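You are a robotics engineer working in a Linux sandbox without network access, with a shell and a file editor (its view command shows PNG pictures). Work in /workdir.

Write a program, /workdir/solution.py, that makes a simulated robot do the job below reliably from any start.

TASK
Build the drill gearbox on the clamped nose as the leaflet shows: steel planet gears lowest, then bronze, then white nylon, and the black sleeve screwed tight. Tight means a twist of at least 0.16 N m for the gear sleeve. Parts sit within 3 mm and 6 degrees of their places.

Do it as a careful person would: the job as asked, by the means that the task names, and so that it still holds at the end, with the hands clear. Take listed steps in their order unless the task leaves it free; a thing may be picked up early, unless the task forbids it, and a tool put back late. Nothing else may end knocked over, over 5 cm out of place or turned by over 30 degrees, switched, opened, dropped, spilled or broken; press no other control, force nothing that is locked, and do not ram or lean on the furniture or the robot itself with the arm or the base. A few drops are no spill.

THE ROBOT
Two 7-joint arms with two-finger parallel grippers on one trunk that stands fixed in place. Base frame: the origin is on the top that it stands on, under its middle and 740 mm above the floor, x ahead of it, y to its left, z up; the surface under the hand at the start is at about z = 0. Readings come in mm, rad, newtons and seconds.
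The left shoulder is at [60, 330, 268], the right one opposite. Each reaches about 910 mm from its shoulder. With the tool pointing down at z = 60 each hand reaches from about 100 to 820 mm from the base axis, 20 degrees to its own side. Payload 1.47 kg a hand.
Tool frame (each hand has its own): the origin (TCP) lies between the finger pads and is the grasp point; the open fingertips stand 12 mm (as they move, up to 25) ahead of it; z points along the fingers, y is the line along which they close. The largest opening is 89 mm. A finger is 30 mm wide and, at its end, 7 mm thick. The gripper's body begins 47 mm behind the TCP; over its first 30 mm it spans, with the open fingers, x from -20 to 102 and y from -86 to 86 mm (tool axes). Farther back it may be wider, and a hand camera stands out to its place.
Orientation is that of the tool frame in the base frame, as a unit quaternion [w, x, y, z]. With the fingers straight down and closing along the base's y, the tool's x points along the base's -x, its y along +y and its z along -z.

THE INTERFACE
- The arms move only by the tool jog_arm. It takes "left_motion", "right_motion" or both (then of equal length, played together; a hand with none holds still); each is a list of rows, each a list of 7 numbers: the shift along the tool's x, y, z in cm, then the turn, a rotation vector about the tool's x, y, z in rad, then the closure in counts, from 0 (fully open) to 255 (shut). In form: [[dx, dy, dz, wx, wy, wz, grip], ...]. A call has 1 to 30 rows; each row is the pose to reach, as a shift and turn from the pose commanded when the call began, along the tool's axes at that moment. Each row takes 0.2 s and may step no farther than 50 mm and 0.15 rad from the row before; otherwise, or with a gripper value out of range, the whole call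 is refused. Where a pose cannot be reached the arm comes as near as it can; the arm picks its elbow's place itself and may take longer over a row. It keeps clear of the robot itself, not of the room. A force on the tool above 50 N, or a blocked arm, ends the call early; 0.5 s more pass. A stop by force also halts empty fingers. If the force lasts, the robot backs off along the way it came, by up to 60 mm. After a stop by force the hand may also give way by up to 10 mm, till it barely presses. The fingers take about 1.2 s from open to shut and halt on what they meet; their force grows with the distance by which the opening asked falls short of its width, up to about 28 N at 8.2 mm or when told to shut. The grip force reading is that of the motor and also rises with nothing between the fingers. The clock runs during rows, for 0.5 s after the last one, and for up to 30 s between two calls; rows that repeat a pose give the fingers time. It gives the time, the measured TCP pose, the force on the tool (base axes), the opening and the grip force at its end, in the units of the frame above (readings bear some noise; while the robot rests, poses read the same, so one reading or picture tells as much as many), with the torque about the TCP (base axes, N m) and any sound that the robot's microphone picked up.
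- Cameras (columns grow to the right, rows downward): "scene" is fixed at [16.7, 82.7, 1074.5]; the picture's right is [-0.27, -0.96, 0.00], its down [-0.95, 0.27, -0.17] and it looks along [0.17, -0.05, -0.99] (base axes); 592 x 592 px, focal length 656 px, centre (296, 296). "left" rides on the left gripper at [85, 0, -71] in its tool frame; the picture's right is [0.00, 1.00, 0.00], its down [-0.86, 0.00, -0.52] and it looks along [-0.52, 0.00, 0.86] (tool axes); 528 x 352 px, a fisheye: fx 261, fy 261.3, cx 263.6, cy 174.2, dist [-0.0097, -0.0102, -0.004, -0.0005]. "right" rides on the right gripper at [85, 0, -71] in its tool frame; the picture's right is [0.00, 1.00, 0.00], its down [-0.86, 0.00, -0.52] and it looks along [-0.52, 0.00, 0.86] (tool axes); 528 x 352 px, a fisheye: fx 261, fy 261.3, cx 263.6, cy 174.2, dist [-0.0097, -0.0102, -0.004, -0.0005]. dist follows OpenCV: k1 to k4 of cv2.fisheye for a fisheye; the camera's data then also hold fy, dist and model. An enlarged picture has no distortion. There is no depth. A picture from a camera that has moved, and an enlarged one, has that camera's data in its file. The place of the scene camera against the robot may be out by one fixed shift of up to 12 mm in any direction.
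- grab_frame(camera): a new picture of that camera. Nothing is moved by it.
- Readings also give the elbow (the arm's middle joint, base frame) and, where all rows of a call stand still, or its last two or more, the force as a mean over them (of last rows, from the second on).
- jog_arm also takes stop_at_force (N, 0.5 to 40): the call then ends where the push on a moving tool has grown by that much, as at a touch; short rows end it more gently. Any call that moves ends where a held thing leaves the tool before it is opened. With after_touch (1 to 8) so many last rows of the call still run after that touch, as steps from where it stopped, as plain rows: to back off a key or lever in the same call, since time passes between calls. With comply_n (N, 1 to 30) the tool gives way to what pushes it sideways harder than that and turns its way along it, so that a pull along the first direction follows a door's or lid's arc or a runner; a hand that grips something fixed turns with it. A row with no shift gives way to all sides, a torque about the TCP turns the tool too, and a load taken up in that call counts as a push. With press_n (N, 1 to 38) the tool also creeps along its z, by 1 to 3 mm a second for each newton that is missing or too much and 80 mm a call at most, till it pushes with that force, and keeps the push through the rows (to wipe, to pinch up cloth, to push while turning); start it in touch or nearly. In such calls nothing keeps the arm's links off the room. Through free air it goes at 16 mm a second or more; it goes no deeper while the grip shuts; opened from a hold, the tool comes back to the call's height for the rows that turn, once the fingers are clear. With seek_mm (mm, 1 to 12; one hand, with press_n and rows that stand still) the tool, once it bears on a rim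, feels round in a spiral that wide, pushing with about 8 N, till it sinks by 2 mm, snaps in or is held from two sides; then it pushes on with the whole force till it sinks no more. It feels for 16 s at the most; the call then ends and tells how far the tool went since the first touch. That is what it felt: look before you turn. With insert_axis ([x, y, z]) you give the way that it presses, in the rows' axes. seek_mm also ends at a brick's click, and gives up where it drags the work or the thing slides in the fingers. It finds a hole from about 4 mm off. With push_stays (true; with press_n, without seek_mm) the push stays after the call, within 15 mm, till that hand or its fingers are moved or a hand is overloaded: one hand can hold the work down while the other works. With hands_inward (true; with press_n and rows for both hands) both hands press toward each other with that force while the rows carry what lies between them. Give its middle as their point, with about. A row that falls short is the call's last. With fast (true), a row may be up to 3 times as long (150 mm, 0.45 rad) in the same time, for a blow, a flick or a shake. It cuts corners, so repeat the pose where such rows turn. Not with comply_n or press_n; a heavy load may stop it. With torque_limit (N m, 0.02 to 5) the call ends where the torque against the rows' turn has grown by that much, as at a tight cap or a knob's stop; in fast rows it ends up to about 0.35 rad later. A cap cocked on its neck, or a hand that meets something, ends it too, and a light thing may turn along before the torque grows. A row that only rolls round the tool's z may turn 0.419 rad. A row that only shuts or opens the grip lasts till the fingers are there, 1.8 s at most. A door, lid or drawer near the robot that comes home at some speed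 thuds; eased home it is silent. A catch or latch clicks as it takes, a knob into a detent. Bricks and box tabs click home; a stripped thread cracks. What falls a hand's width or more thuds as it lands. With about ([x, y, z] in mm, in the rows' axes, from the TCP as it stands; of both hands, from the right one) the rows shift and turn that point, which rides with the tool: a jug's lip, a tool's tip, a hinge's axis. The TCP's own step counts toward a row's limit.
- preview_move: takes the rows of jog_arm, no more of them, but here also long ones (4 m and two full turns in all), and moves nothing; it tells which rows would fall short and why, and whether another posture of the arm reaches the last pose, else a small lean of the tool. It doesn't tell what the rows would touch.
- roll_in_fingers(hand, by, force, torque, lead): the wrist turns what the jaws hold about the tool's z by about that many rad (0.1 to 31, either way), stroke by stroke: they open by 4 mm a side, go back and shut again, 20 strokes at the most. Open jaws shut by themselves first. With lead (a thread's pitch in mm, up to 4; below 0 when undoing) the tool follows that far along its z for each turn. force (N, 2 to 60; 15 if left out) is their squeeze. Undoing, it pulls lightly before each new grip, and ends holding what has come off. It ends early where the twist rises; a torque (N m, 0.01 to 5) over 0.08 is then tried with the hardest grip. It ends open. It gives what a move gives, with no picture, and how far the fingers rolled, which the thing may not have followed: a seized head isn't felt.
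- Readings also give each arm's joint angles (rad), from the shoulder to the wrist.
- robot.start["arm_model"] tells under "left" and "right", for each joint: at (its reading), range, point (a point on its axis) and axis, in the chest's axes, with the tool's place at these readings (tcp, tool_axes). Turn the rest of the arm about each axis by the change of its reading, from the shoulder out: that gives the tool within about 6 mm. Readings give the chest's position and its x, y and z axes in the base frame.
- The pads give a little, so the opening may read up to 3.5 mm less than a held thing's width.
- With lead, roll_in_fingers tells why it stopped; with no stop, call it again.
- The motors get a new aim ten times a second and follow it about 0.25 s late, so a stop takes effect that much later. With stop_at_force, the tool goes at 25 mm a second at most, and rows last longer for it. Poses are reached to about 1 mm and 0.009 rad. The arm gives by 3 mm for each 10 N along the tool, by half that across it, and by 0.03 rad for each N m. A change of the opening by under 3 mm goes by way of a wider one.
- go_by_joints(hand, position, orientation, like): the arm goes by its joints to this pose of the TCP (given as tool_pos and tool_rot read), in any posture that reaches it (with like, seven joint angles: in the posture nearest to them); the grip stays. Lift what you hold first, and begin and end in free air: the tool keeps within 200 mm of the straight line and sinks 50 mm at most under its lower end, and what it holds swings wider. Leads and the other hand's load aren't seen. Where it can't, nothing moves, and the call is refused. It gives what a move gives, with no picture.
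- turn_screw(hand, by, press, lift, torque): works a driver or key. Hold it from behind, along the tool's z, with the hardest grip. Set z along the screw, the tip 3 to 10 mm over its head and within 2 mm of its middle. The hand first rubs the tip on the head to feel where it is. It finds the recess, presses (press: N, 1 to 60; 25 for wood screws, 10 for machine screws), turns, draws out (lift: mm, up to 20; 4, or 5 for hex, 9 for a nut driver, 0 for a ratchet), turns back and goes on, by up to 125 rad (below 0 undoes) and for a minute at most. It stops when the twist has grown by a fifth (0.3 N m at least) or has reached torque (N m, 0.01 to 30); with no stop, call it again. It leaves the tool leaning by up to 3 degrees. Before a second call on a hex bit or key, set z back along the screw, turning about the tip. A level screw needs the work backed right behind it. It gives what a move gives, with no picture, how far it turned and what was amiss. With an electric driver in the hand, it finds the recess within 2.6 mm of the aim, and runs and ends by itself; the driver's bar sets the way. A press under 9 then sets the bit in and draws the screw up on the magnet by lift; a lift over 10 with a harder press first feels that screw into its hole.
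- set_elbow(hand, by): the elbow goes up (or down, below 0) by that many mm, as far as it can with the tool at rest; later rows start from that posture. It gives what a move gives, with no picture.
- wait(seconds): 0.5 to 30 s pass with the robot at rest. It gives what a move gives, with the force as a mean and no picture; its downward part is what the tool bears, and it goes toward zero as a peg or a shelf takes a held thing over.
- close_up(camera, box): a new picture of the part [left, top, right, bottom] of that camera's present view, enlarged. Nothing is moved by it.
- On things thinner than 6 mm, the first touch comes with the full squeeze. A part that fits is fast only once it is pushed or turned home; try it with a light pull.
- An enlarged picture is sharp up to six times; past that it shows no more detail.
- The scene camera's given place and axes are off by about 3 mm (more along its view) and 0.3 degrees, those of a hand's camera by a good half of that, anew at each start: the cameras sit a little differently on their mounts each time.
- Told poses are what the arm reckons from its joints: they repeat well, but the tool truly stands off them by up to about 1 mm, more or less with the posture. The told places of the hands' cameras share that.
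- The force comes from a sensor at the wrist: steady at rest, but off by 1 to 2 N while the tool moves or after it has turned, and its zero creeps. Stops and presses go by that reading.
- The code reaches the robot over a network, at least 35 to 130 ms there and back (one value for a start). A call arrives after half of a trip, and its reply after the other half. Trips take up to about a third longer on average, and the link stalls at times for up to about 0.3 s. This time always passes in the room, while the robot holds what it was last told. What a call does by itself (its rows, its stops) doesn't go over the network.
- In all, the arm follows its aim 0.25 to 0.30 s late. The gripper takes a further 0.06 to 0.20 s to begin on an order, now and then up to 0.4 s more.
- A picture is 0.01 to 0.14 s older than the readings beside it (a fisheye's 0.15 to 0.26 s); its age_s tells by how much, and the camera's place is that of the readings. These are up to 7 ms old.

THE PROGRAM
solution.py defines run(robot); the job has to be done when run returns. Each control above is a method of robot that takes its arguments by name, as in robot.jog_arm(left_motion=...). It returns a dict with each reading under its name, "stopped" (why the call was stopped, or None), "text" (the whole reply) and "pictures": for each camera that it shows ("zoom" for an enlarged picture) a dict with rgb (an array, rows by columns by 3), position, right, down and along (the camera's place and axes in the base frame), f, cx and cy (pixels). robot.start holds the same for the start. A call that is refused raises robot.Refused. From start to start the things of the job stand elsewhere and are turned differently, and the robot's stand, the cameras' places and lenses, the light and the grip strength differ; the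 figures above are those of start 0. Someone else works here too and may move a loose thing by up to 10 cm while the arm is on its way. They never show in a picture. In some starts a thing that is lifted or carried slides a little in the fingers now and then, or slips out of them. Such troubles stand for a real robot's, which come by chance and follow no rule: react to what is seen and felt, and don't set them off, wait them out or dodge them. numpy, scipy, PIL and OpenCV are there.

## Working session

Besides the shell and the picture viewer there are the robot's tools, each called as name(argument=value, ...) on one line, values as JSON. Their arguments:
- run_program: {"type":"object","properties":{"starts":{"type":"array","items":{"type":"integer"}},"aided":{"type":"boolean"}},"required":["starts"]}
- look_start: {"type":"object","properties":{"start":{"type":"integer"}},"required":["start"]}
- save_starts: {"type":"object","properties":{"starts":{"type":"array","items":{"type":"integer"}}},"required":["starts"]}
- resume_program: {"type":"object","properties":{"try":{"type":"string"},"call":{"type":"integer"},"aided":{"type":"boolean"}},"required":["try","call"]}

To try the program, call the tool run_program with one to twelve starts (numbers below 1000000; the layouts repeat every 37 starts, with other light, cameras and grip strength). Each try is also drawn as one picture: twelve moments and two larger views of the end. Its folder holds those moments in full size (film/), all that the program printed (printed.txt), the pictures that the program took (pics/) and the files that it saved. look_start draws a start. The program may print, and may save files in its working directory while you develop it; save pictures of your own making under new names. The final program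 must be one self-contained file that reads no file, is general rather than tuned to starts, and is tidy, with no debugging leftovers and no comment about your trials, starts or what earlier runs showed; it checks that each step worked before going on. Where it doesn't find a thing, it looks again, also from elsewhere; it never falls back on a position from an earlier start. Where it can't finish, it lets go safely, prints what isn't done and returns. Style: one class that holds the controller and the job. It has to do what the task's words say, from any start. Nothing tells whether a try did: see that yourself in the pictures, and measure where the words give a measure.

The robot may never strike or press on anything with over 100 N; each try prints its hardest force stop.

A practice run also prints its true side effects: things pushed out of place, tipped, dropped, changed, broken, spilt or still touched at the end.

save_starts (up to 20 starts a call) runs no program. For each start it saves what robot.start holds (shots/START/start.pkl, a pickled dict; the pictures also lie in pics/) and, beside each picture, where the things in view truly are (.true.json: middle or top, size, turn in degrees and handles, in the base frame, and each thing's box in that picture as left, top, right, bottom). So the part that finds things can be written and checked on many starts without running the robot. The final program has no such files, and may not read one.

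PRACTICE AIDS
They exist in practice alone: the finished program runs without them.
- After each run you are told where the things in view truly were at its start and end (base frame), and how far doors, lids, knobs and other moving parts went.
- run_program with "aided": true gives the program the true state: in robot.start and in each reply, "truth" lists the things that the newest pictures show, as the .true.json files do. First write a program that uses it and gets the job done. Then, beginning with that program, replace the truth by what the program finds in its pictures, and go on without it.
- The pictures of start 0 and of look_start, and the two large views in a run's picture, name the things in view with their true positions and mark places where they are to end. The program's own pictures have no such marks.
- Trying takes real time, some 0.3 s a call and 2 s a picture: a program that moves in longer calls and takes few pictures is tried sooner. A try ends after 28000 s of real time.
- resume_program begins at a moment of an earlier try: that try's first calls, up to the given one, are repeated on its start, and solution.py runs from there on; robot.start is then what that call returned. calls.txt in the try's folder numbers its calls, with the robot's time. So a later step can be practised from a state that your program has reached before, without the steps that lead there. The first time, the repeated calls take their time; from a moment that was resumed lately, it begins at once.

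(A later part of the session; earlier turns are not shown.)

```bash
cd /workdir && cat src/8_survey.py && cat dev/kin.py dev/trace.py dev/w12.py dev/x2.py
```

```text
    # ------------------------------------------------------------ surveying the bench

    def sweep(self, wanted, closely, bearing=None):
        """Pictures of the wanted cells of the bench: wide ones from above, or close and slanting ones."""
        radius, slant, least = (95, 0.5, 6) if closely else (190, 0, 40)
        wanted, views = wanted.copy(), []
        for spot in cover(wanted, 0.76 * radius, least):
            if (wanted & (length(BENCH - spot) < 0.76 * radius)).sum() >= least:
                view = self.look(spot + Z * 6, radius, 400 + 60 * slant, slant, bearing=bearing)
                if view:
                    views.append(view)
                    near = wanted & (length(BENCH - spot) < 0.8 * radius)
                    wanted[near] = ~self.shows(view, BENCH[near] + Z * 6, self.things)
        return views

    def open_bench(self):
        """The cells of the bench on which a part may lie."""
        cells = (np.abs(BENCH[..., 0] - 220) < 290) & (np.abs(BENCH[..., 1]) < 576)
        cells[cells] = self.room(BENCH[cells] + Z * 5, self.things) > 4
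        return cells

    def chart(self, views):
        """Maps of the bench from views: where it was seen, its colour against the mat's, and where it has sharp edges."""
        cells = BENCH + Z * 6
        offset, colour = np.full(cells.shape[:2], np.inf), np.zeros(cells.shape, np.float32)
        busy = np.zeros(cells.shape[:2], bool)
        for view in views:
            seen = self.shows(view, cells, [thing for thing in self.things if thing.kind != "block"])
            pixels = project(view, cells[seen])
            scale = scale_at(view, cells[seen].mean(0))
            rgb = pick_pixels(cv2.GaussianBlur(view.rgb, (0, 0), 1.5 * scale), pixels)
            mat = rgb[rgb.argmax(1) == 1, 1]
            busy[seen] |= busy_at(view, cells[seen])
            nearer = length(cells[seen] - view.eye) < offset[seen]
            colour[seen] = np.where(nearer[:, None], rgb / (np.median(mat) if len(mat) else 110), colour[seen])
            offset[seen] = np.minimum(offset[seen], length(cells[seen] - view.eye))
        return offset < np.inf, colour, busy

    def add(self, kind, pose):
        thing = SimpleNamespace(kind=kind, shape=SHAPES[kind], pose=pose, base=None, failures=[], shades=[], moves=0)
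        self.things.append(thing)
        if kind in COUNTS:
            self.sides = [min(self.sides[0], pose[1, 3] - 190), max(self.sides[1], pose[1, 3] + 190)]
        return thing

    def find_furniture(self, views):
        """Finds the mat, the leaflets and the tray by their colours. Returns the pose of the wooden block's middle."""
        seen, colour, _ = self.chart(views)
        red, green, blue = np.moveaxis(colour, -1, 0)
        self.mat = pad(hull_of_largest(pad(seen & (green > 1.04 * red) & (green > 1.04 * blue), -1)), -3)

        def votes(mask):
            return np.float32(seen * (2 * mask - 1))

        card = ndimage.binary_closing(colour.min(-1) > 1.35, iterations=4)
        for score, pose in rectangles(votes(card), (0, 32), (-212, 212), (24, 0, 24), 0.6):
            if score > 0.35:
                self.add("leaflet", pose @ spin(Y, 0.61))
        for score, pose in rectangles(votes(red > 1.5 * green), (-88, 88), (-52, 52), (12, 12, 12), np.pi / 2)[:1]:
            if score > 0.42:
                self.add("tray", pose)
                self.mat &= (BENCH[..., 1] - pose[1, 3]) * (BENCH[self.mat, 1].mean() - pose[1, 3]) > 0
        return rectangles(votes(wooden(colour) & self.mat), (-109, 109), (-69, 69), (12, 12, 12), np.pi / 2)[0][1]

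    def unexplained(self, views):
        """The cells of the mat where views show something that isn't known."""
        return ndimage.binary_opening(self.chart(views)[2], np.ones((3, 3))) & self.mat & self.open_bench()

    def patches(self, view):
        """The patches of a view that show something unknown, each as points in line with its pixels."""
        middle = along_rays(view, view.eye + np.append((np.array(view.rgb.shape[:2]) / 2 - view.centre) / view.f, 1) @ view.axes, 20)
        grid = middle + spread(1.7 * len(view.rgb) / 2 / scale_at(view, middle), 2)
        grid = grid.reshape(round(len(grid) ** 0.5), -1, 3)
        busy = busy_at(view, grid)
        busy[busy] = self.shows(view, grid[busy], self.things, 2.5)
        busy = ndimage.binary_fill_holes(pad(pad(ndimage.binary_opening(busy, np.ones((2, 2))), 11), -10))
        busy = ndimage.binary_opening(busy, np.ones((4, 4)))
        labels, count = ndimage.label(busy)
        return [grid[labels == k + 1] for k in range(count)]

    def rest(self, view, shape, pose):
        """A pose moved along the line of sight till the shape rests on the bench or on something low."""
        points, middle = apply(pose, shape.skin), apply(pose, shape.middle)
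        bottom = points[:, 2].min()
        levels = np.linspace(26.4, 0, 54)
        shifts = along_rays(view, middle, middle[2] - bottom + levels) - middle
        feet = points[points[:, 2] < bottom + 1.5].mean(0) * [1, 1, 0] + Z * bottom + shifts
        borne = levels == 0
        for other, place in self.blockers(middle):
            if other.low and other is not shape:
                borne |= distance(other, place, feet) < 0.25
        return moved(pose, shifts[borne.argmax()])

    def sightings(self, view, kinds, ways):
        """Things of these kinds that a view may show: for each the share of its edges seen, kind, pose and view."""
        found = []
        for patch, kind in product(self.patches(view), kinds):
            shape, blockers = SHAPES[kind], self.blockers(patch.mean(0))
            if len(patch) < shape.size ** 2 / 8:
                continue
            for poses in rests(kind)[:ways if kind in self.missing() else min(ways, 2)]:
                look = looks(shape, poses[0])[1]
                places = along_rays(view, patch, apply(poses[0], shape.middle)[2]) * [1, 1, 0]
                middle = places.mean(0)
                scores = np.array([scan(view, look, frame(middle) @ pose, places - middle, 1) for pose in poses])
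                for _ in range(4 if kind == "gear" else 2):
                    which, where = np.unravel_index(scores.argmax(), scores.shape)
                    if scores[which, where] < 0.42:
                        break
                    scores[:, length(places - places[where]) < shape.size] = 0
                    guess = self.rest(view, shape, frame(places[where]) @ poses[which])
                    pose, support = locate(view, shape, [guess], spread(1.5, 0.7), [3, 3, 3, 0.06, 0.06, 0.3], blockers)
                    found.append(SimpleNamespace(support=support, kind=kind, pose=pose, view=view))
        return found

    def missing(self):
        """The kinds of which too few are known. Of the gears, only those count that match a step still to be done."""
        known = [thing.kind for thing in self.things if thing.kind != "gear" or thing.base is not None]
        known += [gear.kind for metal in {metal for _, metal in self.steps if metal} for gear in self.loose("gear", metal)]
        return [kind for kind, count in COUNTS.items() if known.count(kind) < count]

    def recognise(self, views, kinds, least, ways=9):
        """Adds the parts that views show with more than a least share of their edges, the surest first.
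        Returns the other sightings that may be true."""
        found, doubtful = [sighting for view in views if kinds for sighting in self.sightings(view, kinds, ways)], []
        for sighting in sorted(found, key=lambda sighting: -sighting.support - SHAPES[sighting.kind].size / 150):
            sighting.pose = self.rest(sighting.view, SHAPES[sighting.kind], sighting.pose)
            if sighting.support > 0.5 and self.is_new(sighting):
                if sighting.support > least + 0.08 * (sighting.kind not in self.missing()):
                    self.add(sighting.kind, sighting.pose)
                    LOG('FOUND', sighting.kind, P6(sighting.pose), '%.2f' % sighting.support, least, sighting.view.n)
                else:
                    doubtful.append(sighting)
        return doubtful

    def is_new(self, sighting):
        """Whether a sighting is in plain view, in a place where no known thing is, and isn't just wood."""
        shape, pose = SHAPES[sighting.kind], sighting.pose
        points = apply(pose, shape.skin)
        twin = any(other is shape and length(apply(pose - place, shape.middle)) < 11 for other, place in self.blockers(pose[:3, 3]))
        seen = self.shows(sighting.view, points, self.things, 0)
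        if twin or (self.room(points) < -2).mean() > 0.08 or seen.mean() < 0.45:
            return False
        within = 0.85 * points[seen] + 0.15 * apply(pose, shape.middle)
        return sighting.kind == "gear" or wooden(pick_pixels(sighting.view.rgb, project(sighting.view, within))).mean() < 0.6

    def confirm(self, sightings):
        """Looks from near by at doubtful sightings of missing parts, and adds what is surely there or seen again."""
        visited = []
        for sighting in sightings:
            middle = apply(sighting.pose, SHAPES[sighting.kind].middle)
            if len(visited) < 5 and sighting.kind in self.missing() and all(length(middle - at) > 20 for at in visited) and self.is_new(sighting):
                visited.append(middle)
                LOG('CONFIRM', sighting.kind, P6(sighting.pose), '%.2f' % sighting.support, sighting.view.n)
                view = self.look(middle, SHAPES[sighting.kind].size + 30, 230, 0.5)
                for again in self.recognise([view] if view else [], self.missing(), 0.77):
                    agreed = again.kind == sighting.kind and length(apply(again.pose, SHAPES[again.kind].middle) - middle) < 10
                    if agreed and again.support > 0.65 and self.is_new(again):
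                        self.add(again.kind, again.pose)
                        LOG('FOUND', again.kind, P6(again.pose), '%.2f' % again.support, 0.65, again.view.n)

    def strike_off(self, views):
        """Forgets the loose things in whose place a view shows a bare surface."""
        for view, thing in product(views, self.loose()):
            points = apply(thing.pose, thing.shape.skin)
            seen = self.shows(view, points, [other for other in self.things if other is not thing], 2)
            if seen.mean() > 0.6 and busy_at(view, points[seen]).mean() < 0.1:
                LOG('GONE', thing.kind, P6(thing.pose), view.n)
                self.forget(thing)

    def note_shade(self, view, gear, pose):
        """Notes how yellow and how light a gear's flank is against the mat. Faces may glare; steel flanks mirror the mat."""
        pixels = view.rgb[::4, ::4].reshape(-1, 3)
        mat = pixels[pixels[:, 1] > 1.04 * pixels[:, [0, 2]].max(1)]
        outward = np.tile(on_circle(1, compass(90)), (3, 1))
        points = apply(pose, 7.2 * outward + np.outer(np.repeat([2.5, 4, 5.5], 90), Z))
        facing = outward @ pose[:3, :3].T @ unit(view.eye - pose[:3, 3])
        seen = (facing > 0.7 * facing.max()) & self.shows(view, points, [thing for thing in self.things if thing is not gear], 0.5)
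        if seen.sum() > 20 and facing.max() > 0.25 and len(mat) > len(pixels) / 10:
            red, green, blue = np.median(pick_pixels(view.rgb, project(view, points[seen])), 0) / np.median(mat, 0) + 0.01
            gear.shades.append([0.35 - blue / red, np.log(red) + 3 * np.log(red / green) + 0.1, facing.max() ** 2])

    def loose(self, kind=None, metal=None):
        """The loose parts, or those of a kind; of gears, those that match a metal when all are dealt out to the steps left."""
        things = [thing for thing in self.things if thing.kind in ([kind] if kind else COUNTS) and thing.base is None]
        if metal is None or not things:
            return things
        metals = [wanted for _, wanted in self.steps if wanted]
        shades = [np.array([[0, 0, 1e-3], *gear.shades]) for gear in things]
        yellow, light = np.transpose([np.average(shade[:, :2], 0, shade[:, 2]) for shade in shades])
        costs = {"steel": np.clip(light, -1.5, 1), "nylon": -np.clip(light, -1.5, 1), "bronze": -12 * yellow}
        gears, places = linear_sum_assignment(np.transpose([costs[wanted] for wanted in metals]))
        return [things[gear] for gear, place in zip(gears, places) if metals[place] == metal and costs[metal][gear] < 0.1]

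    def find_nose(self, views):
        """Finds the nose, and the clamp round it. Tells whether it did."""
        found = [sighting for view in views for sighting in self.sightings(view, ["nose"], 1) if sighting.support > 0.6]
        if not found:
            return False
        best = max(found, key=lambda sighting: sighting.support)
        self.nose = self.add("nose", frame(self.rest(best.view, SHAPES["nose"], best.pose)[:3, 3] * [1, 1, 0]))
        turned = self.nose.pose @ spin(Z, compass(72) / 2)
        self.clamp = self.add("clamp", best_match(best.view, SHAPES["clamp"], turned, spread(2, 1), 1)[0])
        self.clamp.pose[:3, 3] = self.nose.pose[:3, 3]
        return True

    def find_block(self, views, middle):
        """Finds the wooden block about the pose of its middle, which may be half a turn out."""
        shape, shifts = SHAPES["block"], spread(45, 3)
        poses = middle @ spin(Z, np.add.outer([0, np.pi], np.arange(-0.1, 0.11, 0.025)).ravel()) @ frame(Y * 40)
        views = [view for view in views if in_picture(view, project(view, apply(poses[0], shape.skin))).mean() > 0.3]
        scores = np.array([sum(scan(view, shape, pose, shifts, 2) for view in views) for pose in poses])
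        which, where = np.unravel_index(scores.argmax(), scores.shape)
        pose, support = refine(views, shape, moved(poses[which], shifts[where]), [4, 4, 0.1, 0.001, 0.001, 0.05], (5, 3, 2.5))
        LOG('FOUND block', P6(pose), '%.2f' % support)
        self.add("block", pose)

    def examine(self, views):
        """Adds the missing parts that close views show, and notes the gears' shades."""
        self.recognise(views, self.missing(), 0.85, 1)
        self.confirm(self.recognise(views, self.missing(), 0.77))
        for view, gear in product(views, self.loose("gear")):
            if in_picture(view, project(view, gear.pose[:3, 3]), 30):
                pose, support = locate(view, gear.shape, [gear.pose], spread(4, 1), [3, 3, 1, 0.02, 0.02, 0.3], self.blockers(gear.pose[:3, 3], [gear]))
                if support > 0.55:
                    self.note_shade(view, gear, pose)

    def survey(self):
        """Finds the furniture, the nose and the parts, and brings both arms' cameras to agree."""
        for hand in sorted(HANDS, key=lambda hand: self.way_to(hand, parking(self.arms[hand], SWINGS[0])) is None):
            self.park(hand)
        views = self.sweep(self.open_bench(), False)
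        block = self.find_furniture(views)
        if not self.find_nose(views):
            views += self.sweep(self.open_bench(), False, 0)
            if not self.find_nose(views):
                raise Setback("the nose isn't to be seen")
        self.floor, self.sides = ABOVE_PARTS, [self.nose.pose[1, 3] - 330, self.nose.pose[1, 3] + 330]
        shifts = {hand: self.calibrate(hand) for hand in sorted(HANDS, key=lambda hand: hand not in self.working)}
        common = np.mean(list(shifts.values()), 0)
        self.nose.pose, self.clamp.pose = moved(self.nose.pose, common), moved(self.clamp.pose, common)
        for hand in HANDS:
            self.offset[hand] = shifts[hand] - common
            self.commanded[hand] = moved(self.commanded[hand], -self.offset[hand])
        closer = self.sweep(self.unexplained(views), True)
        self.find_block(views + closer, block)
        self.examine(closer)
        if self.missing():
            self.look_again(views + self.sweep(self.open_bench() & self.mat & ~self.chart(views)[0], False))

    def look_again(self, views):
        """Looks closely, from a new side, at what wide views leave unexplained."""
        self.bearing += 2.4
        self.strike_off(views)
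        self.examine(self.sweep(self.unexplained(views), True, self.bearing))

    def search(self, kind):
        """Looks for missing parts of a kind: about the places where things last were, then all over the mat."""
        near = np.any([length(BENCH - place * [1, 1, 0]) < 135 for place in self.traces[-3:]] or [~self.mat], 0)
        for cells in (near, self.mat):
            if kind in self.missing():
                self.look_again(self.sweep(cells & self.mat & self.open_bench(), False))
"""offline kinematic robot: follows commands exactly, no pictures"""
from off import *
class Kin(GearboxBuilder):
    rows=0
    def setpose(self,hand,T):
        q=solve(self.arms[hand],T)[0][0]; x,y,z,w=Rotation.from_matrix(T[:3,:3]).as_quat()
        self.readings={**self.readings,hand+'_tool_pos':T[:3,3]+self.offset[hand],hand+'_tool_rot':[w,x,y,z],hand+'_joint angles':q}
        self.commanded[hand]=T
    def setw(self,hand):
        w=np.interp(self.order[hand],[0,50,100,150,200,230,255],[88.8,72.2,54,36.6,18.9,8.1,-.8])
        if self.order[hand]==255: w=self.wanted
        self.readings={**self.readings,hand+'_gripper_width':w}
    def follow(self,hand,poses,rest=0,**g):
        poses=list(poses); prev=self.commanded[hand]
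        for p in poses:
            d=inverse(prev)@p; assert length(d[:3,3])<50 and length(turn_of(d))<.15,('step',length(d[:3,3]),length(turn_of(d))); prev=p
        self.rows+=len(poses)+rest; self.setpose(hand,poses[-1]); self.setw(hand)
    def grip(self,hand,width): self.order[hand]=closure(width); self.setw(hand)
    def pick(self,thing,grasp): self.wanted=thing.shape.width; super().pick(thing,grasp)
    def picture(self,hand,point,radius): return None
def fromdump(run,name):
    i=int(run.split('start')[1]); b=Kin(SimpleNamespace(start=pickle.load(open(f'/workdir/shots/{i%37}/start.pkl','rb'))))
    d=pickle.load(open(f'/workdir/runs/{run}/{name}.pkl','rb')); r=d.pop('readings',None); b.__dict__.update(d); b.floor=ABOVE_PARTS
    for t in b.things+[t for t in b.load.values() if t]: t.shape=SHAPES[t.kind]
    for h in HANDS: b.setpose(h,b.commanded[h]); b.order[h]=0; b.setw(h)
    return b
class Blind(Kin):
    def jam_on(self,*a): return None
    def raise_elbow(self,h): pass
    def refit(self,*a): return True
    def look_ahead(self,*a): return False
    def aim(self,hand,target):
        held=self.tool(hand)@self.load[hand].in_hand
        return moved(self.tool(hand), apply(target.base.pose, target.local) - held[:3, 3], leaning(held, frame()), held[:3, 3])
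    def seated(self,hand,thing,target): return self.settle(thing,[target],50)
    def search(self,kind): pass
    def follow(self,hand,poses,rest=0,**g):
        self.track_=getattr(self,'track_',[])+[(hand,p) for p in poses]; return super().follow(hand,poses,rest,**g)
def blind(run,name):
    b=fromdump(run,name); b.__class__=Blind; return b

# ================= development tracing (not part of the final program)
import time as _time, pickle as _pickle
np.set_printoptions(precision=2, suppress=True, linewidth=200)
_log = None
def LOG(*a):
    global _log
    if _log is None: _log = open('log.txt', 'w'); print('WALL', _time.strftime('%T'), file=_log)
    print(*a, file=_log); _log.flush()
def P6(T):
    if T is None: return 'None'
    return '[%.1f %.1f %.1f|tilt %.1f yaw %.0f]' % (*T[:3, 3], np.degrees(tilt_of(T)), np.degrees(np.arctan2(T[1, 0], T[0, 0])))
_call = GearboxBuilder.call
_T0 = _time.time(); _N = [0]; _spent = {}
def _traced(self, control, **k):
    t = _time.time(); r = _call(self, control, **k); _N[0] += 1; dt = _time.time() - t
    _spent[control] = _spent.get(control, 0) + dt
    if 'truth' in r: self.truth = r['truth']
    if control in ('close_up', 'grab_frame'): return r
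    h = k.get('hand') or ('left' if 'left_motion' in k else 'right')
    extra = [l for l in r['text'].split('\n') if not l.startswith(('left_', 'right_', 'clock', 'chest', 'head pan')) and 'joints allow' not in l]
    extra = [l.replace('the force on the tool changed by as much as was asked', 'TOUCH').replace("; the commanded pose now lies on the row's line, as far along as the tool got", '').replace('; the commanded pose is now the measured one', '').replace('every row is in reach', 'ok').replace('(right hand)', '').replace('(left hand)', '') for l in extra]
    rr = self.readings
    LOG('  #%d %s %s n%d %.1fs' % (_N[0], control[:4], h[0], len(k.get(h + '_motion', [])), dt), P6(self.tool(h) @ spin(X, np.pi)), 'F', rr[h + '_wrist_force'], 'Tz', rr[h + '_wrist_torque'][2], 'w', rr[h + '_gripper_width'], rr[h + '_finger_force'], 'q3 %.2f q6 %.2f' % (rr[h + '_joint angles'][2], rr[h + '_joint angles'][5]), extra or '')
    return r
GearboxBuilder.call = _traced
_picture = GearboxBuilder.picture
def _saved(self, hand, point, radius):
    v = _picture(self, hand, point, radius); v.n = _N[0]
    _pickle.dump(dict(eye=v.eye, axes=v.axes, f=v.f, centre=v.centre, tool=v.tool, width=self.opening(hand), hand=hand, links=v.links, point=point, truth=getattr(self, 'truth', None)), open('v%03d.pkl' % _N[0], 'wb'))
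    return v
GearboxBuilder.picture = _saved
KIND = {'output spindle': 'spindle', 'planet carrier': 'carrier', 'ring gear': 'ring', 'thrust washer': 'washer', 'drill motor': 'motor', 'gear sleeve': 'sleeve'}


def dump(b, name):
    _pickle.dump({k: v for k, v in b.__dict__.items() if k not in ('robot', 'readings', 'arms', 'truth')} | {'readings': {k: v for k, v in b.readings.items() if k.startswith(('left_', 'right_', 'clock'))}}, open(name + '.pkl', 'wb')); LOG('DUMP', name, _N[0])
_persist = GearboxBuilder.persist
def _persisting(self, action, *a):
    dump(self, 's%02d' % (16 - len(self.steps))); t = _time.time(); LOG('STEP', a, [np.average(np.array(g.shades)[:, :2], 0, np.array(g.shades)[:, 2]).round(2).tolist() if g.shades else None for g in self.loose('gear')] if len(self.steps) == 15 else '')
    try: return _persist(self, action, *a)
    finally: LOG('took %.0f total %.0f clock %.0f' % (_time.time() - t, _time.time() - _T0, self.readings['clock']), {k: round(v) for k, v in _spent.items()})
GearboxBuilder.persist = _persisting
_examine = GearboxBuilder.examine
def _examining(self, *a, **k):
    _examine(self, *a, **k)
    LOG('MISSING', self.missing(), 'total %.0f' % (_time.time() - _T0), 'mount', *self.mount.values(), 'offset', self.offset['left'])
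GearboxBuilder.examine = _examining
_plan = GearboxBuilder.plan
def _planning(self, thing, targets, *a):
    t = _time.time(); g = _plan(self, thing, targets, *a)
    LOG('plan', thing.kind, P6(thing.pose), '%.1fs' % (_time.time() - t), g and (g.hand, 'cost %.2f' % g.cost, P6(g.tool @ spin(X, np.pi)), g.opening))
    return g
GearboxBuilder.plan = _planning
def restore(b, path):
    d = _pickle.load(open(path, 'rb')); d.pop('readings', 0); b.__dict__.update(d)
    for t in b.things + [t for t in b.load.values() if t]: t.shape = SHAPES.get(t.kind, t.shape)
def resumed(robot, path):
    first = _pickle.load(open('/workdir/shots/%d/start.pkl' % (int(path.split('start')[1].split('/')[0]) % 37), 'rb'))
    now = robot.wait(seconds=0.5)
    robot.start = {**first, **{k: v for k, v in now.items() if k.startswith(('left_', 'right_', 'clock'))}}
    b = GearboxBuilder(robot); restore(b, '/workdir/runs/' + path + '.pkl'); b.survey = lambda: None
    for h in HANDS:
        if not hasattr(b.doubt.get(h), 'shape') or not alike(b.commanded[h], b.tool(h), 2, .02): b.start_anew(h)
    return b
from kin import *
b=blind('043_start24','s00'); b.survey=lambda:None; b.tighten=lambda:True
t=time.time(); b.build(); print(time.time()-t, b.missing())
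from kin import *
b=blind('044_start10','s09')
g=[t for t in b.loose('gear') if abs(t.pose[1,3]-283)<5][0]
seats=b.seats('gear',b.base_for('gear'))
T=frame([240.9,284.8,74.8])@spin(Z,np.radians(-165))@spin(X,np.pi)
b.setpose('right',T); g.in_hand=inverse(moved(T,-Z*45.4))@g.pose; b.forget(g); b.load['right']=g; b.order['right']=255; b.wanted=14; b.setw('right')
for q3 in (0,.27):
    q=solve(b.arms['right'],T)[0][0]; q[2]=q3; q,ok=solve(b.arms['right'],T,q); print(q.round(2),ok); b.readings={**b.readings,'right_joint angles':q[0]}
    w=b.placement('right',g.shape,g.in_hand,seats); goal=moved(w.tool,Z*w.target.hover)
    print('arm_room',b.arm_room('right',q),b.clearance('right',T,gripper(14).coarse),solve(b.arms['right'],goal)[0].round(2))
    way=b.way_to('right',goal); print(way and len(way))
arm=b.arms['right']; pts=gripper(14).coarse
c=b.room(apply(T,pts),(), 'right'); print('worst',pts[c.argmin()],apply(T,pts)[c.argmin()],c.min())
post=np.array([b.joints('right'),solve(arm,goal)[0][0]])
J=glide(post,0.4); P=forward(arm,J)[0]
print(np.column_stack([P[:,:3,3],b.clearance('right',P,pts),b.arm_room('right',J),lowest(P,pts)]).round(1)[:14])
st=stations(arm,np.array([b.tool('right'),goal]),post); print(len(st))
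print(b.parked['left'][[0,5,11,17,23]].round(0), b.sides)
import core
def sw(nodes, free):
    ok=free(nodes[2:]); print('free nodes',ok.sum(),'of',len(ok), 'first half',ok[:44].sum())
    P=forward(arm,nodes)[0]
    for k in range(2,46): 
        L=glide(nodes[[0,k]],0.4); f=free(L); PP=forward(arm,L)[0]
        if ok[k-2] or k<20: print(k,(P[k,:3,3]-P[0,:3,3]).round(0),ok[k-2],f.all(),'clr %.1f arm %.1f'%(b.clearance('right',PP,pts).min(),b.arm_room('right',L).min()))
    raise SystemExit
core.shortest_way=sw
import kin; 
GearboxBuilder.way_to.__globals__['shortest_way']=sw
b.way_to('right',goal)
```

```bash
cd /workdir && cat src/1_geometry.py src/2_shapes.py src/3_arm.py
```

```text
"""Builds the drill gearbox on the clamped nose.

The hand cameras survey the bench, and every part is found by matching the edges of its shape.
Each part is then gripped, measured in the fingers, lowered onto its place under a force guard
and checked there. Lengths are in mm, angles in rad; a pose is a 4 x 4 matrix in the base frame.
"""
import re
from functools import lru_cache, partial
from itertools import product
from types import SimpleNamespace

import cv2
import numpy as np
from scipy import ndimage
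from scipy.linalg import block_diag
from scipy.optimize import linear_sum_assignment
from scipy.sparse.csgraph import dijkstra
from scipy.spatial.distance import cdist
from scipy.spatial.transform import Rotation

X, Y, Z = np.eye(3)
HANDS = ("left", "right")
Setback = RuntimeError


# ---------------------------------------------------------------- poses

def frame(position=(0, 0, 0), turn=(0, 0, 0)):
    """The pose (or poses) with this position and this rotation vector."""
    position, turn = np.broadcast_arrays(np.asarray(position, float), np.asarray(turn, float))
    pose = np.zeros(position.shape[:-1] + (4, 4))
    rotation = Rotation.from_rotvec(turn.reshape(-1, 3).copy()).as_matrix()
    pose[..., :3, :3] = rotation.reshape(pose[..., :3, :3].shape)
    pose[..., :3, 3] = position
    pose[..., 3, 3] = 1
    return pose


def spin(axis, angle):
    """The pose (or poses) turned by an angle about an axis through the origin."""
    return frame(turn=np.multiply.outer(angle, axis))


def inverse(pose):
    return np.linalg.inv(pose)


def apply(pose, points):
    """Points given in the frame of one pose, in the base frame."""
    return points @ pose[:3, :3].T + pose[:3, 3]


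def turn_of(pose):
    """The rotation vector of a pose (or poses)."""
    return Rotation.from_matrix(pose[..., :3, :3]).as_rotvec()


def moved(pose, shift, turn=(0, 0, 0), about=None):
    """A pose shifted along the base axes and turned about a point, by default its own origin."""
    about = pose[:3, 3] if about is None else about
    return frame(about + shift, turn) @ frame(-about) @ pose


def length(vectors):
    return np.linalg.norm(vectors, axis=-1)


def unit(vectors):
    return vectors / np.maximum(length(vectors), 1e-9)[..., None]


def wrap(angle):
    return (angle + np.pi) % (2 * np.pi) - np.pi


def tilt_of(pose):
    """The angle between a pose's z axis and the vertical."""
    return np.arccos(np.clip(pose[..., 2, 2], -1, 1))


def leaning(pose, other):
    """The shortest turn that takes one pose's z axis to another's."""
    hinge = np.cross(pose[:3, 2], other[:3, 2])
    return unit(hinge) * np.arctan2(length(hinge), pose[:3, 2] @ other[:3, 2])


def alike(pose, other, shift, turn):
    """Whether two poses differ by less than a shift and a turn."""
    change = inverse(pose) @ other
    return length(change[:3, 3]) < shift and length(turn_of(change)) < turn


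def lowest(poses, points):
    """The height of the lowest of some points that ride on a pose (or on each of some poses)."""
    return (poses[..., 2, :3] @ points.T).min(-1) + poses[..., 2, 3]


def among(thing, things):
    return any(thing is other for other in things)


def compass(count):
    """Evenly spaced angles round the circle."""
    return np.arange(count) * 2 * np.pi / count


def on_circle(radius, angle):
    return np.stack([radius * np.cos(angle), radius * np.sin(angle), 0 * angle], -1)


def between(start, end, step=40, swing=0.13):
    """Poses on the straight way from one pose to another, without the first."""
    shift, turn = end[:3, 3] - start[:3, 3], turn_of(end @ inverse(start))
    count = int(max(length(shift) / step, length(turn) / swing)) + 1
    return [moved(start, shift * k / count, turn * k / count) for k in range(1, count + 1)]


# ---------------------------------------------------------------- shapes

def tube(radius, bottom, top, hole=0.0, at=(0, 0), edges="tbs", teeth=0):
    """An upright cylinder. Its edges that show: t(op), b(ottom), s(ides), r(ibs), and T and B of its hole."""
    wall = rim = on_circle(radius, compass(48))
    if teeth:
        angle = (compass(teeth)[:, None] + 2 * np.pi / teeth * np.array([-0.372, -0.155, 0.155, 0.372])).ravel()
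        wall, rim = on_circle(radius - 0.8, angle), on_circle(radius - np.tile([1.6, 0, 0, 1.6], teeth), angle)
    rims = [rim, on_circle(hole, compass(48))] if hole else [rim]
    return SimpleNamespace(row=[*at[:2], (bottom + top) / 2, radius, radius, (top - bottom) / 2, radius, hole or -1e3],
                           wall=wall + [*at[:2], 0], rims=[rim + [*at[:2], 0] for rim in rims], bottom=bottom, top=top, edges=edges)


def brick(xs, ys, zs, edges="tbs"):
    """A box between these limits."""
    limits = np.sort([xs, ys, zs], axis=1)
    rim = np.array([[xs[i], ys[j], 0.0] for i, j in ((0, 0), (1, 0), (1, 1), (0, 1))])
    return SimpleNamespace(row=[*limits.mean(1), *np.ptp(limits, axis=1) / 2, 1e3, -1e3],
                           wall=rim, rims=[rim], bottom=limits[2, 0], top=limits[2, 1], edges=edges)


def trace(rim, spacing):
    """Evenly spaced points along a closed polygon, and its direction at each."""
    sides = np.roll(rim, -1, 0) - rim
    ends = np.cumsum(length(sides))
    count = max(6, int(ends[-1] / spacing))
    along = (np.arange(count) + 0.5) * ends[-1] / count
    side = np.searchsorted(ends, along)
    direction = unit(sides)[side]
    return rim[side] + sides[side] - direction * (ends[side] - along)[:, None], direction


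def skin(solids, spacing):
    """Points on the walls of solids."""
    points = []
    for solid in solids:
        rim = trace(solid.wall, spacing)[0]
        rim = np.vstack([rim, solid.wall]) if len(solid.wall) == 4 else rim
        levels = np.linspace(solid.bottom, solid.top, int((solid.top - solid.bottom) / spacing) + 2)
        points += [rim + Z * level for level in levels]
    return np.vstack(points)


def make_shape(solids, folds=0, rough=None, low=False, **facts):
    """A shape that looks the same so many times in a turn (0: it is round); rough is its look from afar.
    Parts may stand on one that is low."""
    points = skin(solids, 6)
    middle = Z * (points[:, 2].min() + points[:, 2].max()) / 2
    return SimpleNamespace(solids=solids, rows=np.array([solid.row for solid in solids]), skin=points,
                           folds=folds, rough=rough, low=low, traced={}, middle=middle, size=length(points - middle).max(), **facts)


def distance(shape, pose, points):
    """How far points are from a shape at least; below 0 inside it."""
    rows = shape.rows
    local = apply(inverse(pose), points)[..., None, :] - rows[:, :3]
    beyond = np.abs(local) - rows[:, 3:6]
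    box = length(np.maximum(beyond, 0)) + np.minimum(beyond.max(-1), 0)
    radial = length(local[..., :2])
    return np.maximum(box, np.maximum(radial - rows[:, 6], rows[:, 7] - radial)).min(-1)


def hidden(shape, pose, points, eye, slack):
    """Which points the shape, shrunk by slack, hides from an eye; the eye's own housing doesn't count."""
    rows, into = shape.rows, inverse(pose)
    start = apply(into, points)
    ray = (apply(into, eye) - start)[:, None] + 1e-9
    start = start[:, None] - rows[:, :3]
    half = np.maximum(rows[:, 3:6] - slack, 0.01) * np.sign(ray)
    enter = np.maximum(((-half - start) / ray).max(-1), 0)
    leave = np.minimum(((half - start) / ray).min(-1), 1 - 40 / length(ray))
    start, ray = start[..., :2], ray[..., :2]
    nearest = np.clip(-(start * ray).sum(-1) / (ray * ray).sum(-1), enter, leave)
    closest, first, last = (length(start + ray * t[..., None]) for t in (nearest, enter, leave))
    walled = (closest < rows[:, 6] - slack) & (np.maximum(first, last) > rows[:, 7] + slack)
    return ((enter < leave) & walled).any(-1)


def plate(bottom, top):
    """A planet carrier's plate with its three pins."""
    solids = [tube(19.17, bottom, top - 0.65), tube(18.25, top - 0.65, top, edges="")]
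    for place in PINS:
        solids += [tube(2.5, top, top + 7.5, at=place, edges="ts"), tube(1.2, top + 7.5, top + 8.95, at=place, edges="t")]
    return solids


def plate_top(shape):
    """The level on which the gears of a spindle or a carrier lie."""
    return shape.solids[2].top


def upended(shape, pose):
    """The pose in which a shape fills the same place the other way up."""
    return pose @ frame(2 * shape.middle, X * np.pi)


def part(solids, width, hold, bite, entry, enough, dip=0.0, **facts):
    """A part, upright on its underside. The fingers close on it to width, at the level hold, with their
    tips bite beyond that, and dip more unless they touch down first. It meets its mate entry above
    its seat, and may be let go enough above it."""
    return make_shape(solids, width=width, hold=hold, bite=bite, entry=entry, enough=enough, dip=dip, **facts)


PINS = on_circle(13.27, compass(3))
SHAPES = {
    "gear": part([tube(7.96, 0, 9, hole=2.7, teeth=18, edges="tT")], 14, 6.8, 3.6, 8.6, 5.5, folds=18, low=True,
                 rough=make_shape([tube(7.2, 0, 9, hole=2.7, edges="tbsTB")])),
    "carrier": part([tube(6, 0, 9.6, edges="b"), *plate(9.6, 12.9)], 38, 11.3, 4, 9, 5.5, folds=3,
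                    rough=make_shape([tube(6, 0, 9.6, edges="b"), tube(19, 9.6, 12.6)])),
    "spindle": part([tube(6, 0, 40, edges="bs"), *plate(40, 44.4)], 38, 42, 6, 40, 32, folds=3,
                    rough=make_shape([tube(6, 0, 40, edges="bs"), tube(19, 40, 44.1)])),
    "ring": part([tube(24.65, 0, 41.2, hole=20.5, edges="bsB"), tube(24.6, 41.2, 43, hole=22.95, edges="tT")], 49, 33, 10, 40, 3),
    "washer": part([tube(22, 0, 1.2, hole=8, edges="tT")], 44, 0.6, -2, 2, 7.5, dip=5.4),
    "motor": part([tube(6, 0, 10, edges=""), tube(24.6, 10, 13, edges="bs"), tube(23.5, 13, 14, edges="t"),
                   tube(18.75, 14, 28, edges="bs"), tube(19, 28, 56.2), tube(18.75, 56.2, 69.8, edges="ts"),
                   tube(16.65, 69.8, 71.6, edges="t"), tube(6.6, 71.6, 74.3, edges="t"),
                   tube(14, 71.6, 76, hole=12, edges="")], 38, 50, 11, 10, 2),
    "sleeve": part([tube(28.8, 0, 55, hole=25, edges="bsB"), tube(28.5, 55, 57.8, hole=19.4, edges="tT")], 57.5, 54, 4, 118, 12),
    "nose": make_shape([tube(23.9, 59.8, 62, hole=8.28, edges="tT"), tube(24.9, 51.4, 59.8, hole=6.17, edges="T"),
                        tube(28.35, 46, 51.4), tube(24.2, 13, 36, edges="s"), tube(17, 0, 46, edges="")]),
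    "clamp": make_shape([brick((-34, 34), (-34, 34), (0, 12.5)), brick((-12, 12), (-58, 58), (0, 3.5), edges="t"),
                         *(tube(4.8, 3.5, 7, at=(0, y), edges="t") for y in (-46, 46)), tube(24, 12.5, 36, edges=""),
                         brick((-30, -24), (-6, 6), (20, 33), edges=""), tube(25, 36, 62, edges="")], folds=2, low=True),
    "block": make_shape([brick((-109, 109), (-109, 29), (0, 12)), tube(13, 12, 25.3, edges=""),
                         tube(6, 25.3, 29.5, edges=""), tube(13, 12, 55, hole=7, at=(-80, 0), edges="tsT"),
                         tube(13, 12, 24, hole=7, at=(-80, -80), edges="tT"), tube(13, 12, 24, hole=7, at=(0, -80), edges="tT"),
                         tube(16, 12, 24.5, hole=7.3, at=(80, -40), edges="tT")], folds=1, low=True),
    "tray": make_shape([brick((-90, 90), (-55, 55), (0, 28))]),
    "leaflet": make_shape([brick((-3, 200), (-216, 216), (0, 330))]),
}
WASHER_HOLE = make_shape([tube(22, 0, 1.2, hole=8, edges="T")], entry=2)
END_MARKS = {"ring": make_shape([tube(24.65, 0, 41.2, hole=20.5, edges="t"), tube(24.6, 41.2, 43, hole=22.95, edges="T")]),
             "sleeve": make_shape([tube(28.8, 0, 55, hole=25, edges="B"), tube(28.5, 55, 57.8, hole=19.4, edges="T")])}
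GEAR_ON_EDGE = make_shape([tube(7.96, 0, 9, hole=2.7, teeth=18, edges="tbrTB")], folds=18, rough=make_shape(
    [tube(7.4, 0, 9, hole=2.7, edges="tbs"), *(tube(0.2, 1, 8, at=at, edges="s") for at in on_circle(7.5, compass(12)))]))
CARRIER_ON_PINS = make_shape([tube(4.4, 0, 0.6, edges="b"), tube(6.6, 0.6, 9, teeth=15, edges="b"), tube(19.17, 9.6, 12.25)],
                             folds=15, rough=make_shape([tube(5.8, 0, 9.6, edges="b"), tube(19, 9.6, 12.6)]))
TRUNK = make_shape([tube(53, 0, 45, edges=""), brick((-36, 36), (-36, 36), (45, 90)), brick((-110, 73), (-27, 27), (82, 108)),
                    tube(38, 82, 112, at=(-75, 0))])
FAR_SIDE = 650
POLE = np.linspace([-5, 0, 100], [-135, 0, 700], 30)
ARM_FOOT = make_shape([tube(63.5, 0, 9), tube(50, 9, 330), brick((-100, -40), (-30, 30), (0, 60))])
ARM_HULL = make_shape([tube(66, 0, 155, at=(18, 0)), tube(69.5, 0, 155, at=(-30, 0)), tube(56, 155, 330)])


def fingertip(width):
    """How far the fingertips stand ahead of the TCP at an opening."""
    return np.interp(width, [13, 25, 38, 44, 57, 68.8, 88.8], [25.4, 25.2, 24.3, 23.7, 21.7, 19, 12.3])


def closure(width):
    """The gripper's order for an opening."""
    return float(np.interp(width, [-0.8, 8.1, 18.9, 36.6, 54, 72.2, 88.8], [255, 230, 200, 150, 100, 50, 0]))


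@lru_cache(maxsize=None)
def gripper(width):
    """The hand with its camera in the tool frame, at an opening in whole mm."""
    tip, pad = fingertip(width), width / 2
    knuckle = np.interp(width, [16, 38, 57, 89], [59, 68, 76, 86])
    fingers, body = [], []
    for side in (-1, 1):
        fingers += [brick((-15, 15), (side * pad, side * (pad + thick)), (tip - back - 12, tip - back))
                    for back, thick in ((0, 8.5), (12, 11), (24, 14))]
        body += [brick((-14, 14), (side * pad, side * (pad + 20)), (-50, tip - 36)),
                 brick((-8, 8), (side * pad, side * (pad + 18 + knuckle) / 2), (-60, tip - 48)),
                 brick((-8, 8), (side * 45, side * knuckle), (-80, tip - 58))]
    body += [brick((-24, 24), (-52, 52), (-80, -47)), brick((-32, 32), (-52, 52), (-120, -80)),
             brick((-38, 38), (-50, 50), (-160, -120)), tube(42, -250, -160),
             brick((-46, -32), (-22, 22), (-120, -77)), brick((72, 103), (-15, 15), (-101, -62)),
             brick((36, 80), (-7, 7), (-126, -88))]
    shape = make_shape(fingers + body)
    shape.skin = np.vstack([skin(fingers, 4), skin(body, 12)])
    shape.corners = skin(fingers + body, 100)
    shape.coarse = np.vstack([skin(fingers, 13), skin(body, 30)])
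    return shape


# ---------------------------------------------------------------- arm kinematics

ELBOW_UP = np.array([0, 0, 0, 2.2, 0, 0.8, 0])
ROWS_A_RAD = np.array([12, 12, 5, 11, 7, 9, 8])
JOINTS_FROM = np.array([-2.6, -1.7, -3, 0.6, -2.2, 0.25, -2.8])
JOINTS_TO = np.array([2.6, 1.9, 3, 3.1, 2.2, 2.7, 2.8])
LIMB_RADII = np.clip(44 + 25 * (np.arange(42) - 12), 44, 103)
SWINGS = [0.95, 1.6, 0.4]


def arm_model(start, hand):
    """An arm's joints in the base frame."""
    told = start["arm_model"][hand]
    chest = frame(start["chest position"], turn_of(np.transpose(start["chest axes"])))
    tool = frame(told["tcp"], turn_of(np.transpose(told["tool_axes"])))
    return SimpleNamespace(at=np.array(told["at"]), limits=np.array(told["range"]), tool=chest @ tool,
                           points=apply(chest, np.array(told["point"])),
                           axes=unit(np.array(told["axis"]) @ chest[:3, :3].T))


def forward(arm, joints):
    """For rows of joint angles: the tool's poses, and the joints' places and axes."""
    pose, places, axes = np.tile(np.eye(4), (len(joints), 1, 1)), [], []
    for point, axis, angle in zip(arm.points, arm.axes, (joints - arm.at).T):
        places.append(pose[:, :3, :3] @ point + pose[:, :3, 3])
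        axes.append(pose[:, :3, :3] @ axis)
        pose = pose @ frame(point, np.outer(angle, axis)) @ frame(-point)
    return pose @ arm.tool, np.stack(places, 1), np.stack(axes, 1)


def solve(arm, poses, seed=None):
    """Elbow-up joint angles for tool poses, and whether each lies well inside the joints' limits."""
    poses = np.reshape(poses, (-1, 4, 4))
    joints = np.zeros((len(poses), 7)) + (ELBOW_UP if seed is None else seed)
    if seed is None:
        wrist = poses[:, :3, 3] - 240 * poses[:, :3, 2] - arm.points[0]
        joints[:, 0] = arm.axes[0, 2] * np.arctan2(wrist[:, 1], wrist[:, 0])
        rest = inverse(forward(arm, joints)[0]) @ poses
        joints[:, 6] = np.arctan2(rest[:, 1, 0] - rest[:, 0, 1], rest[:, 0, 0] + rest[:, 1, 1])
    for _ in range(14):
        tool, places, axes = forward(arm, joints)
        error = np.hstack([(poses - tool)[:, :3, 3] / 300, turn_of(poses @ inverse(tool))])
        if np.abs(error).max() < 1e-4:
            break
        slopes = np.concatenate([np.cross(axes, tool[:, None, :3, 3] - places) / 300, axes], -1)
        slopes[:, 2] = 0
        step = slopes @ np.linalg.solve(slopes.transpose(0, 2, 1) @ slopes + 1e-3 * np.eye(6), error[..., None])
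        joints += step[..., 0] / np.maximum(1, np.abs(step).max(1) / 0.4)
    if seed is None:
        joints[:, 6] = wrap(joints[:, 6])
    inside = (joints > np.maximum(arm.limits[:, 0], JOINTS_FROM)) & (joints < np.minimum(arm.limits[:, 1], JOINTS_TO))
    return joints, (length(error) < 3e-3) & inside.all(1)


def limbs(arm, joints):
    """For rows of joint angles: the middles of balls that fill the arm from shoulder to wrist."""
    tool, places, axes = forward(arm, joints)
    shoulder = places[:, [1]] + axes[:, [1]] * np.array([[-86], [86]])
    chain = np.concatenate([shoulder, places[:, [1, 2, 3, 4, 6]], (tool[:, :3, 3] - 200 * tool[:, :3, 2])[:, None]], 1)
    share = np.linspace(0, 1, 6)[:, None]
    return (chain[:, :-1, None] + np.diff(chain, axis=1)[:, :, None] * share).reshape(len(joints), -1, 3)


def glide(corners, step):
    """Rows of joint angles along straight lines through corners, about so many rows of a move apart."""
    return np.vstack([np.linspace(a, b, int(length((b - a) * ROWS_A_RAD) / step) + 2) for a, b in zip(corners, corners[1:])])


def stations(arm, ends, postures):
    """Joint angles through which a way between two poses may lead: round about both, and high up."""
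    found = []
    for pose, posture in zip(ends, postures):
        ways = unit(np.vstack([Z, -pose[:3, 2], Z - pose[:3, 2], on_circle(1, compass(8)) + 0.25 * Z, on_circle(1, compass(8)) + 1.2 * Z]))
        shifts = np.vstack([ways * 45, ways * 110, ways[:3] * 180, ways[:3] * 260])
        joints, reached = solve(arm, frame(shifts) @ pose, posture)
        found.append(joints[reached])
    first, last = postures
    for share, (reach, height) in product((0, 0.5, 1), ((260, 60), (400, 60), (330, 180))):
        swing = (first + (last - first) * share)[0] * arm.axes[0, 2]
        aloft = solve(arm, frame(arm.points[0] + on_circle(reach, swing) + Z * height) @ spin(X, np.pi))[0][0]
        found.append([[*aloft[:6], roll] for roll in np.linspace(first[6], last[6], 3)])
    return np.vstack(found)


def shortest_way(nodes, free):
    """The corners of a short way from the first of some rows of joint angles to the second, or None.
    Links are checked as they are needed; those that pass near a blocked one become dearer."""
    nodes = np.vstack([nodes[:2], nodes[2:][free(nodes[2:])]])
    spans = cdist(nodes * ROWS_A_RAD, nodes * ROWS_A_RAD)
    costs, passed = spans + 1, set()
    for end in (0, 1):
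        heading = unit((nodes - nodes[end]) * ROWS_A_RAD) / ROWS_A_RAD
        blocked = ~free(nodes[end] + heading * 0.5) | ~free(nodes[end] + heading * np.minimum(spans[:, [end]], 2))
        costs[end, blocked] = costs[blocked, end] = np.inf
    for _ in range(300):
        before = dijkstra(costs, indices=1, return_predecessors=True)[1]
        if before[0] < 0:
            break
        way = [0]
        while way[-1] != 1:
            way.append(before[way[-1]])
        for link in (link for link in zip(way, way[1:]) if link not in passed):
            lines = (glide(nodes[list(link)], step) for step in (2.5, 0.4))
            blocked = next(filter(len, (line[~free(line)] for line in lines)), None)
            if blocked is not None:
                apart = length((nodes - blocked[len(blocked) // 2]) * ROWS_A_RAD)
                costs += 2 * np.exp(spans - apart - apart[:, None])
                costs[link] = costs[link[::-1]] = np.inf
                break
            passed.add(link)
        else:
            return nodes[way]
    return None


def parking(arm, swing):
    """The tool's pose while an arm waits, swung out to its own side by so much."""
    shoulder = arm.points[0]
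    return frame(shoulder + Z * 60) @ spin(Z, np.sign(shoulder[1]) * swing) @ frame(X * 390) @ spin(X, np.pi)


def other_than(hand):
    return HANDS[hand == "left"]
```

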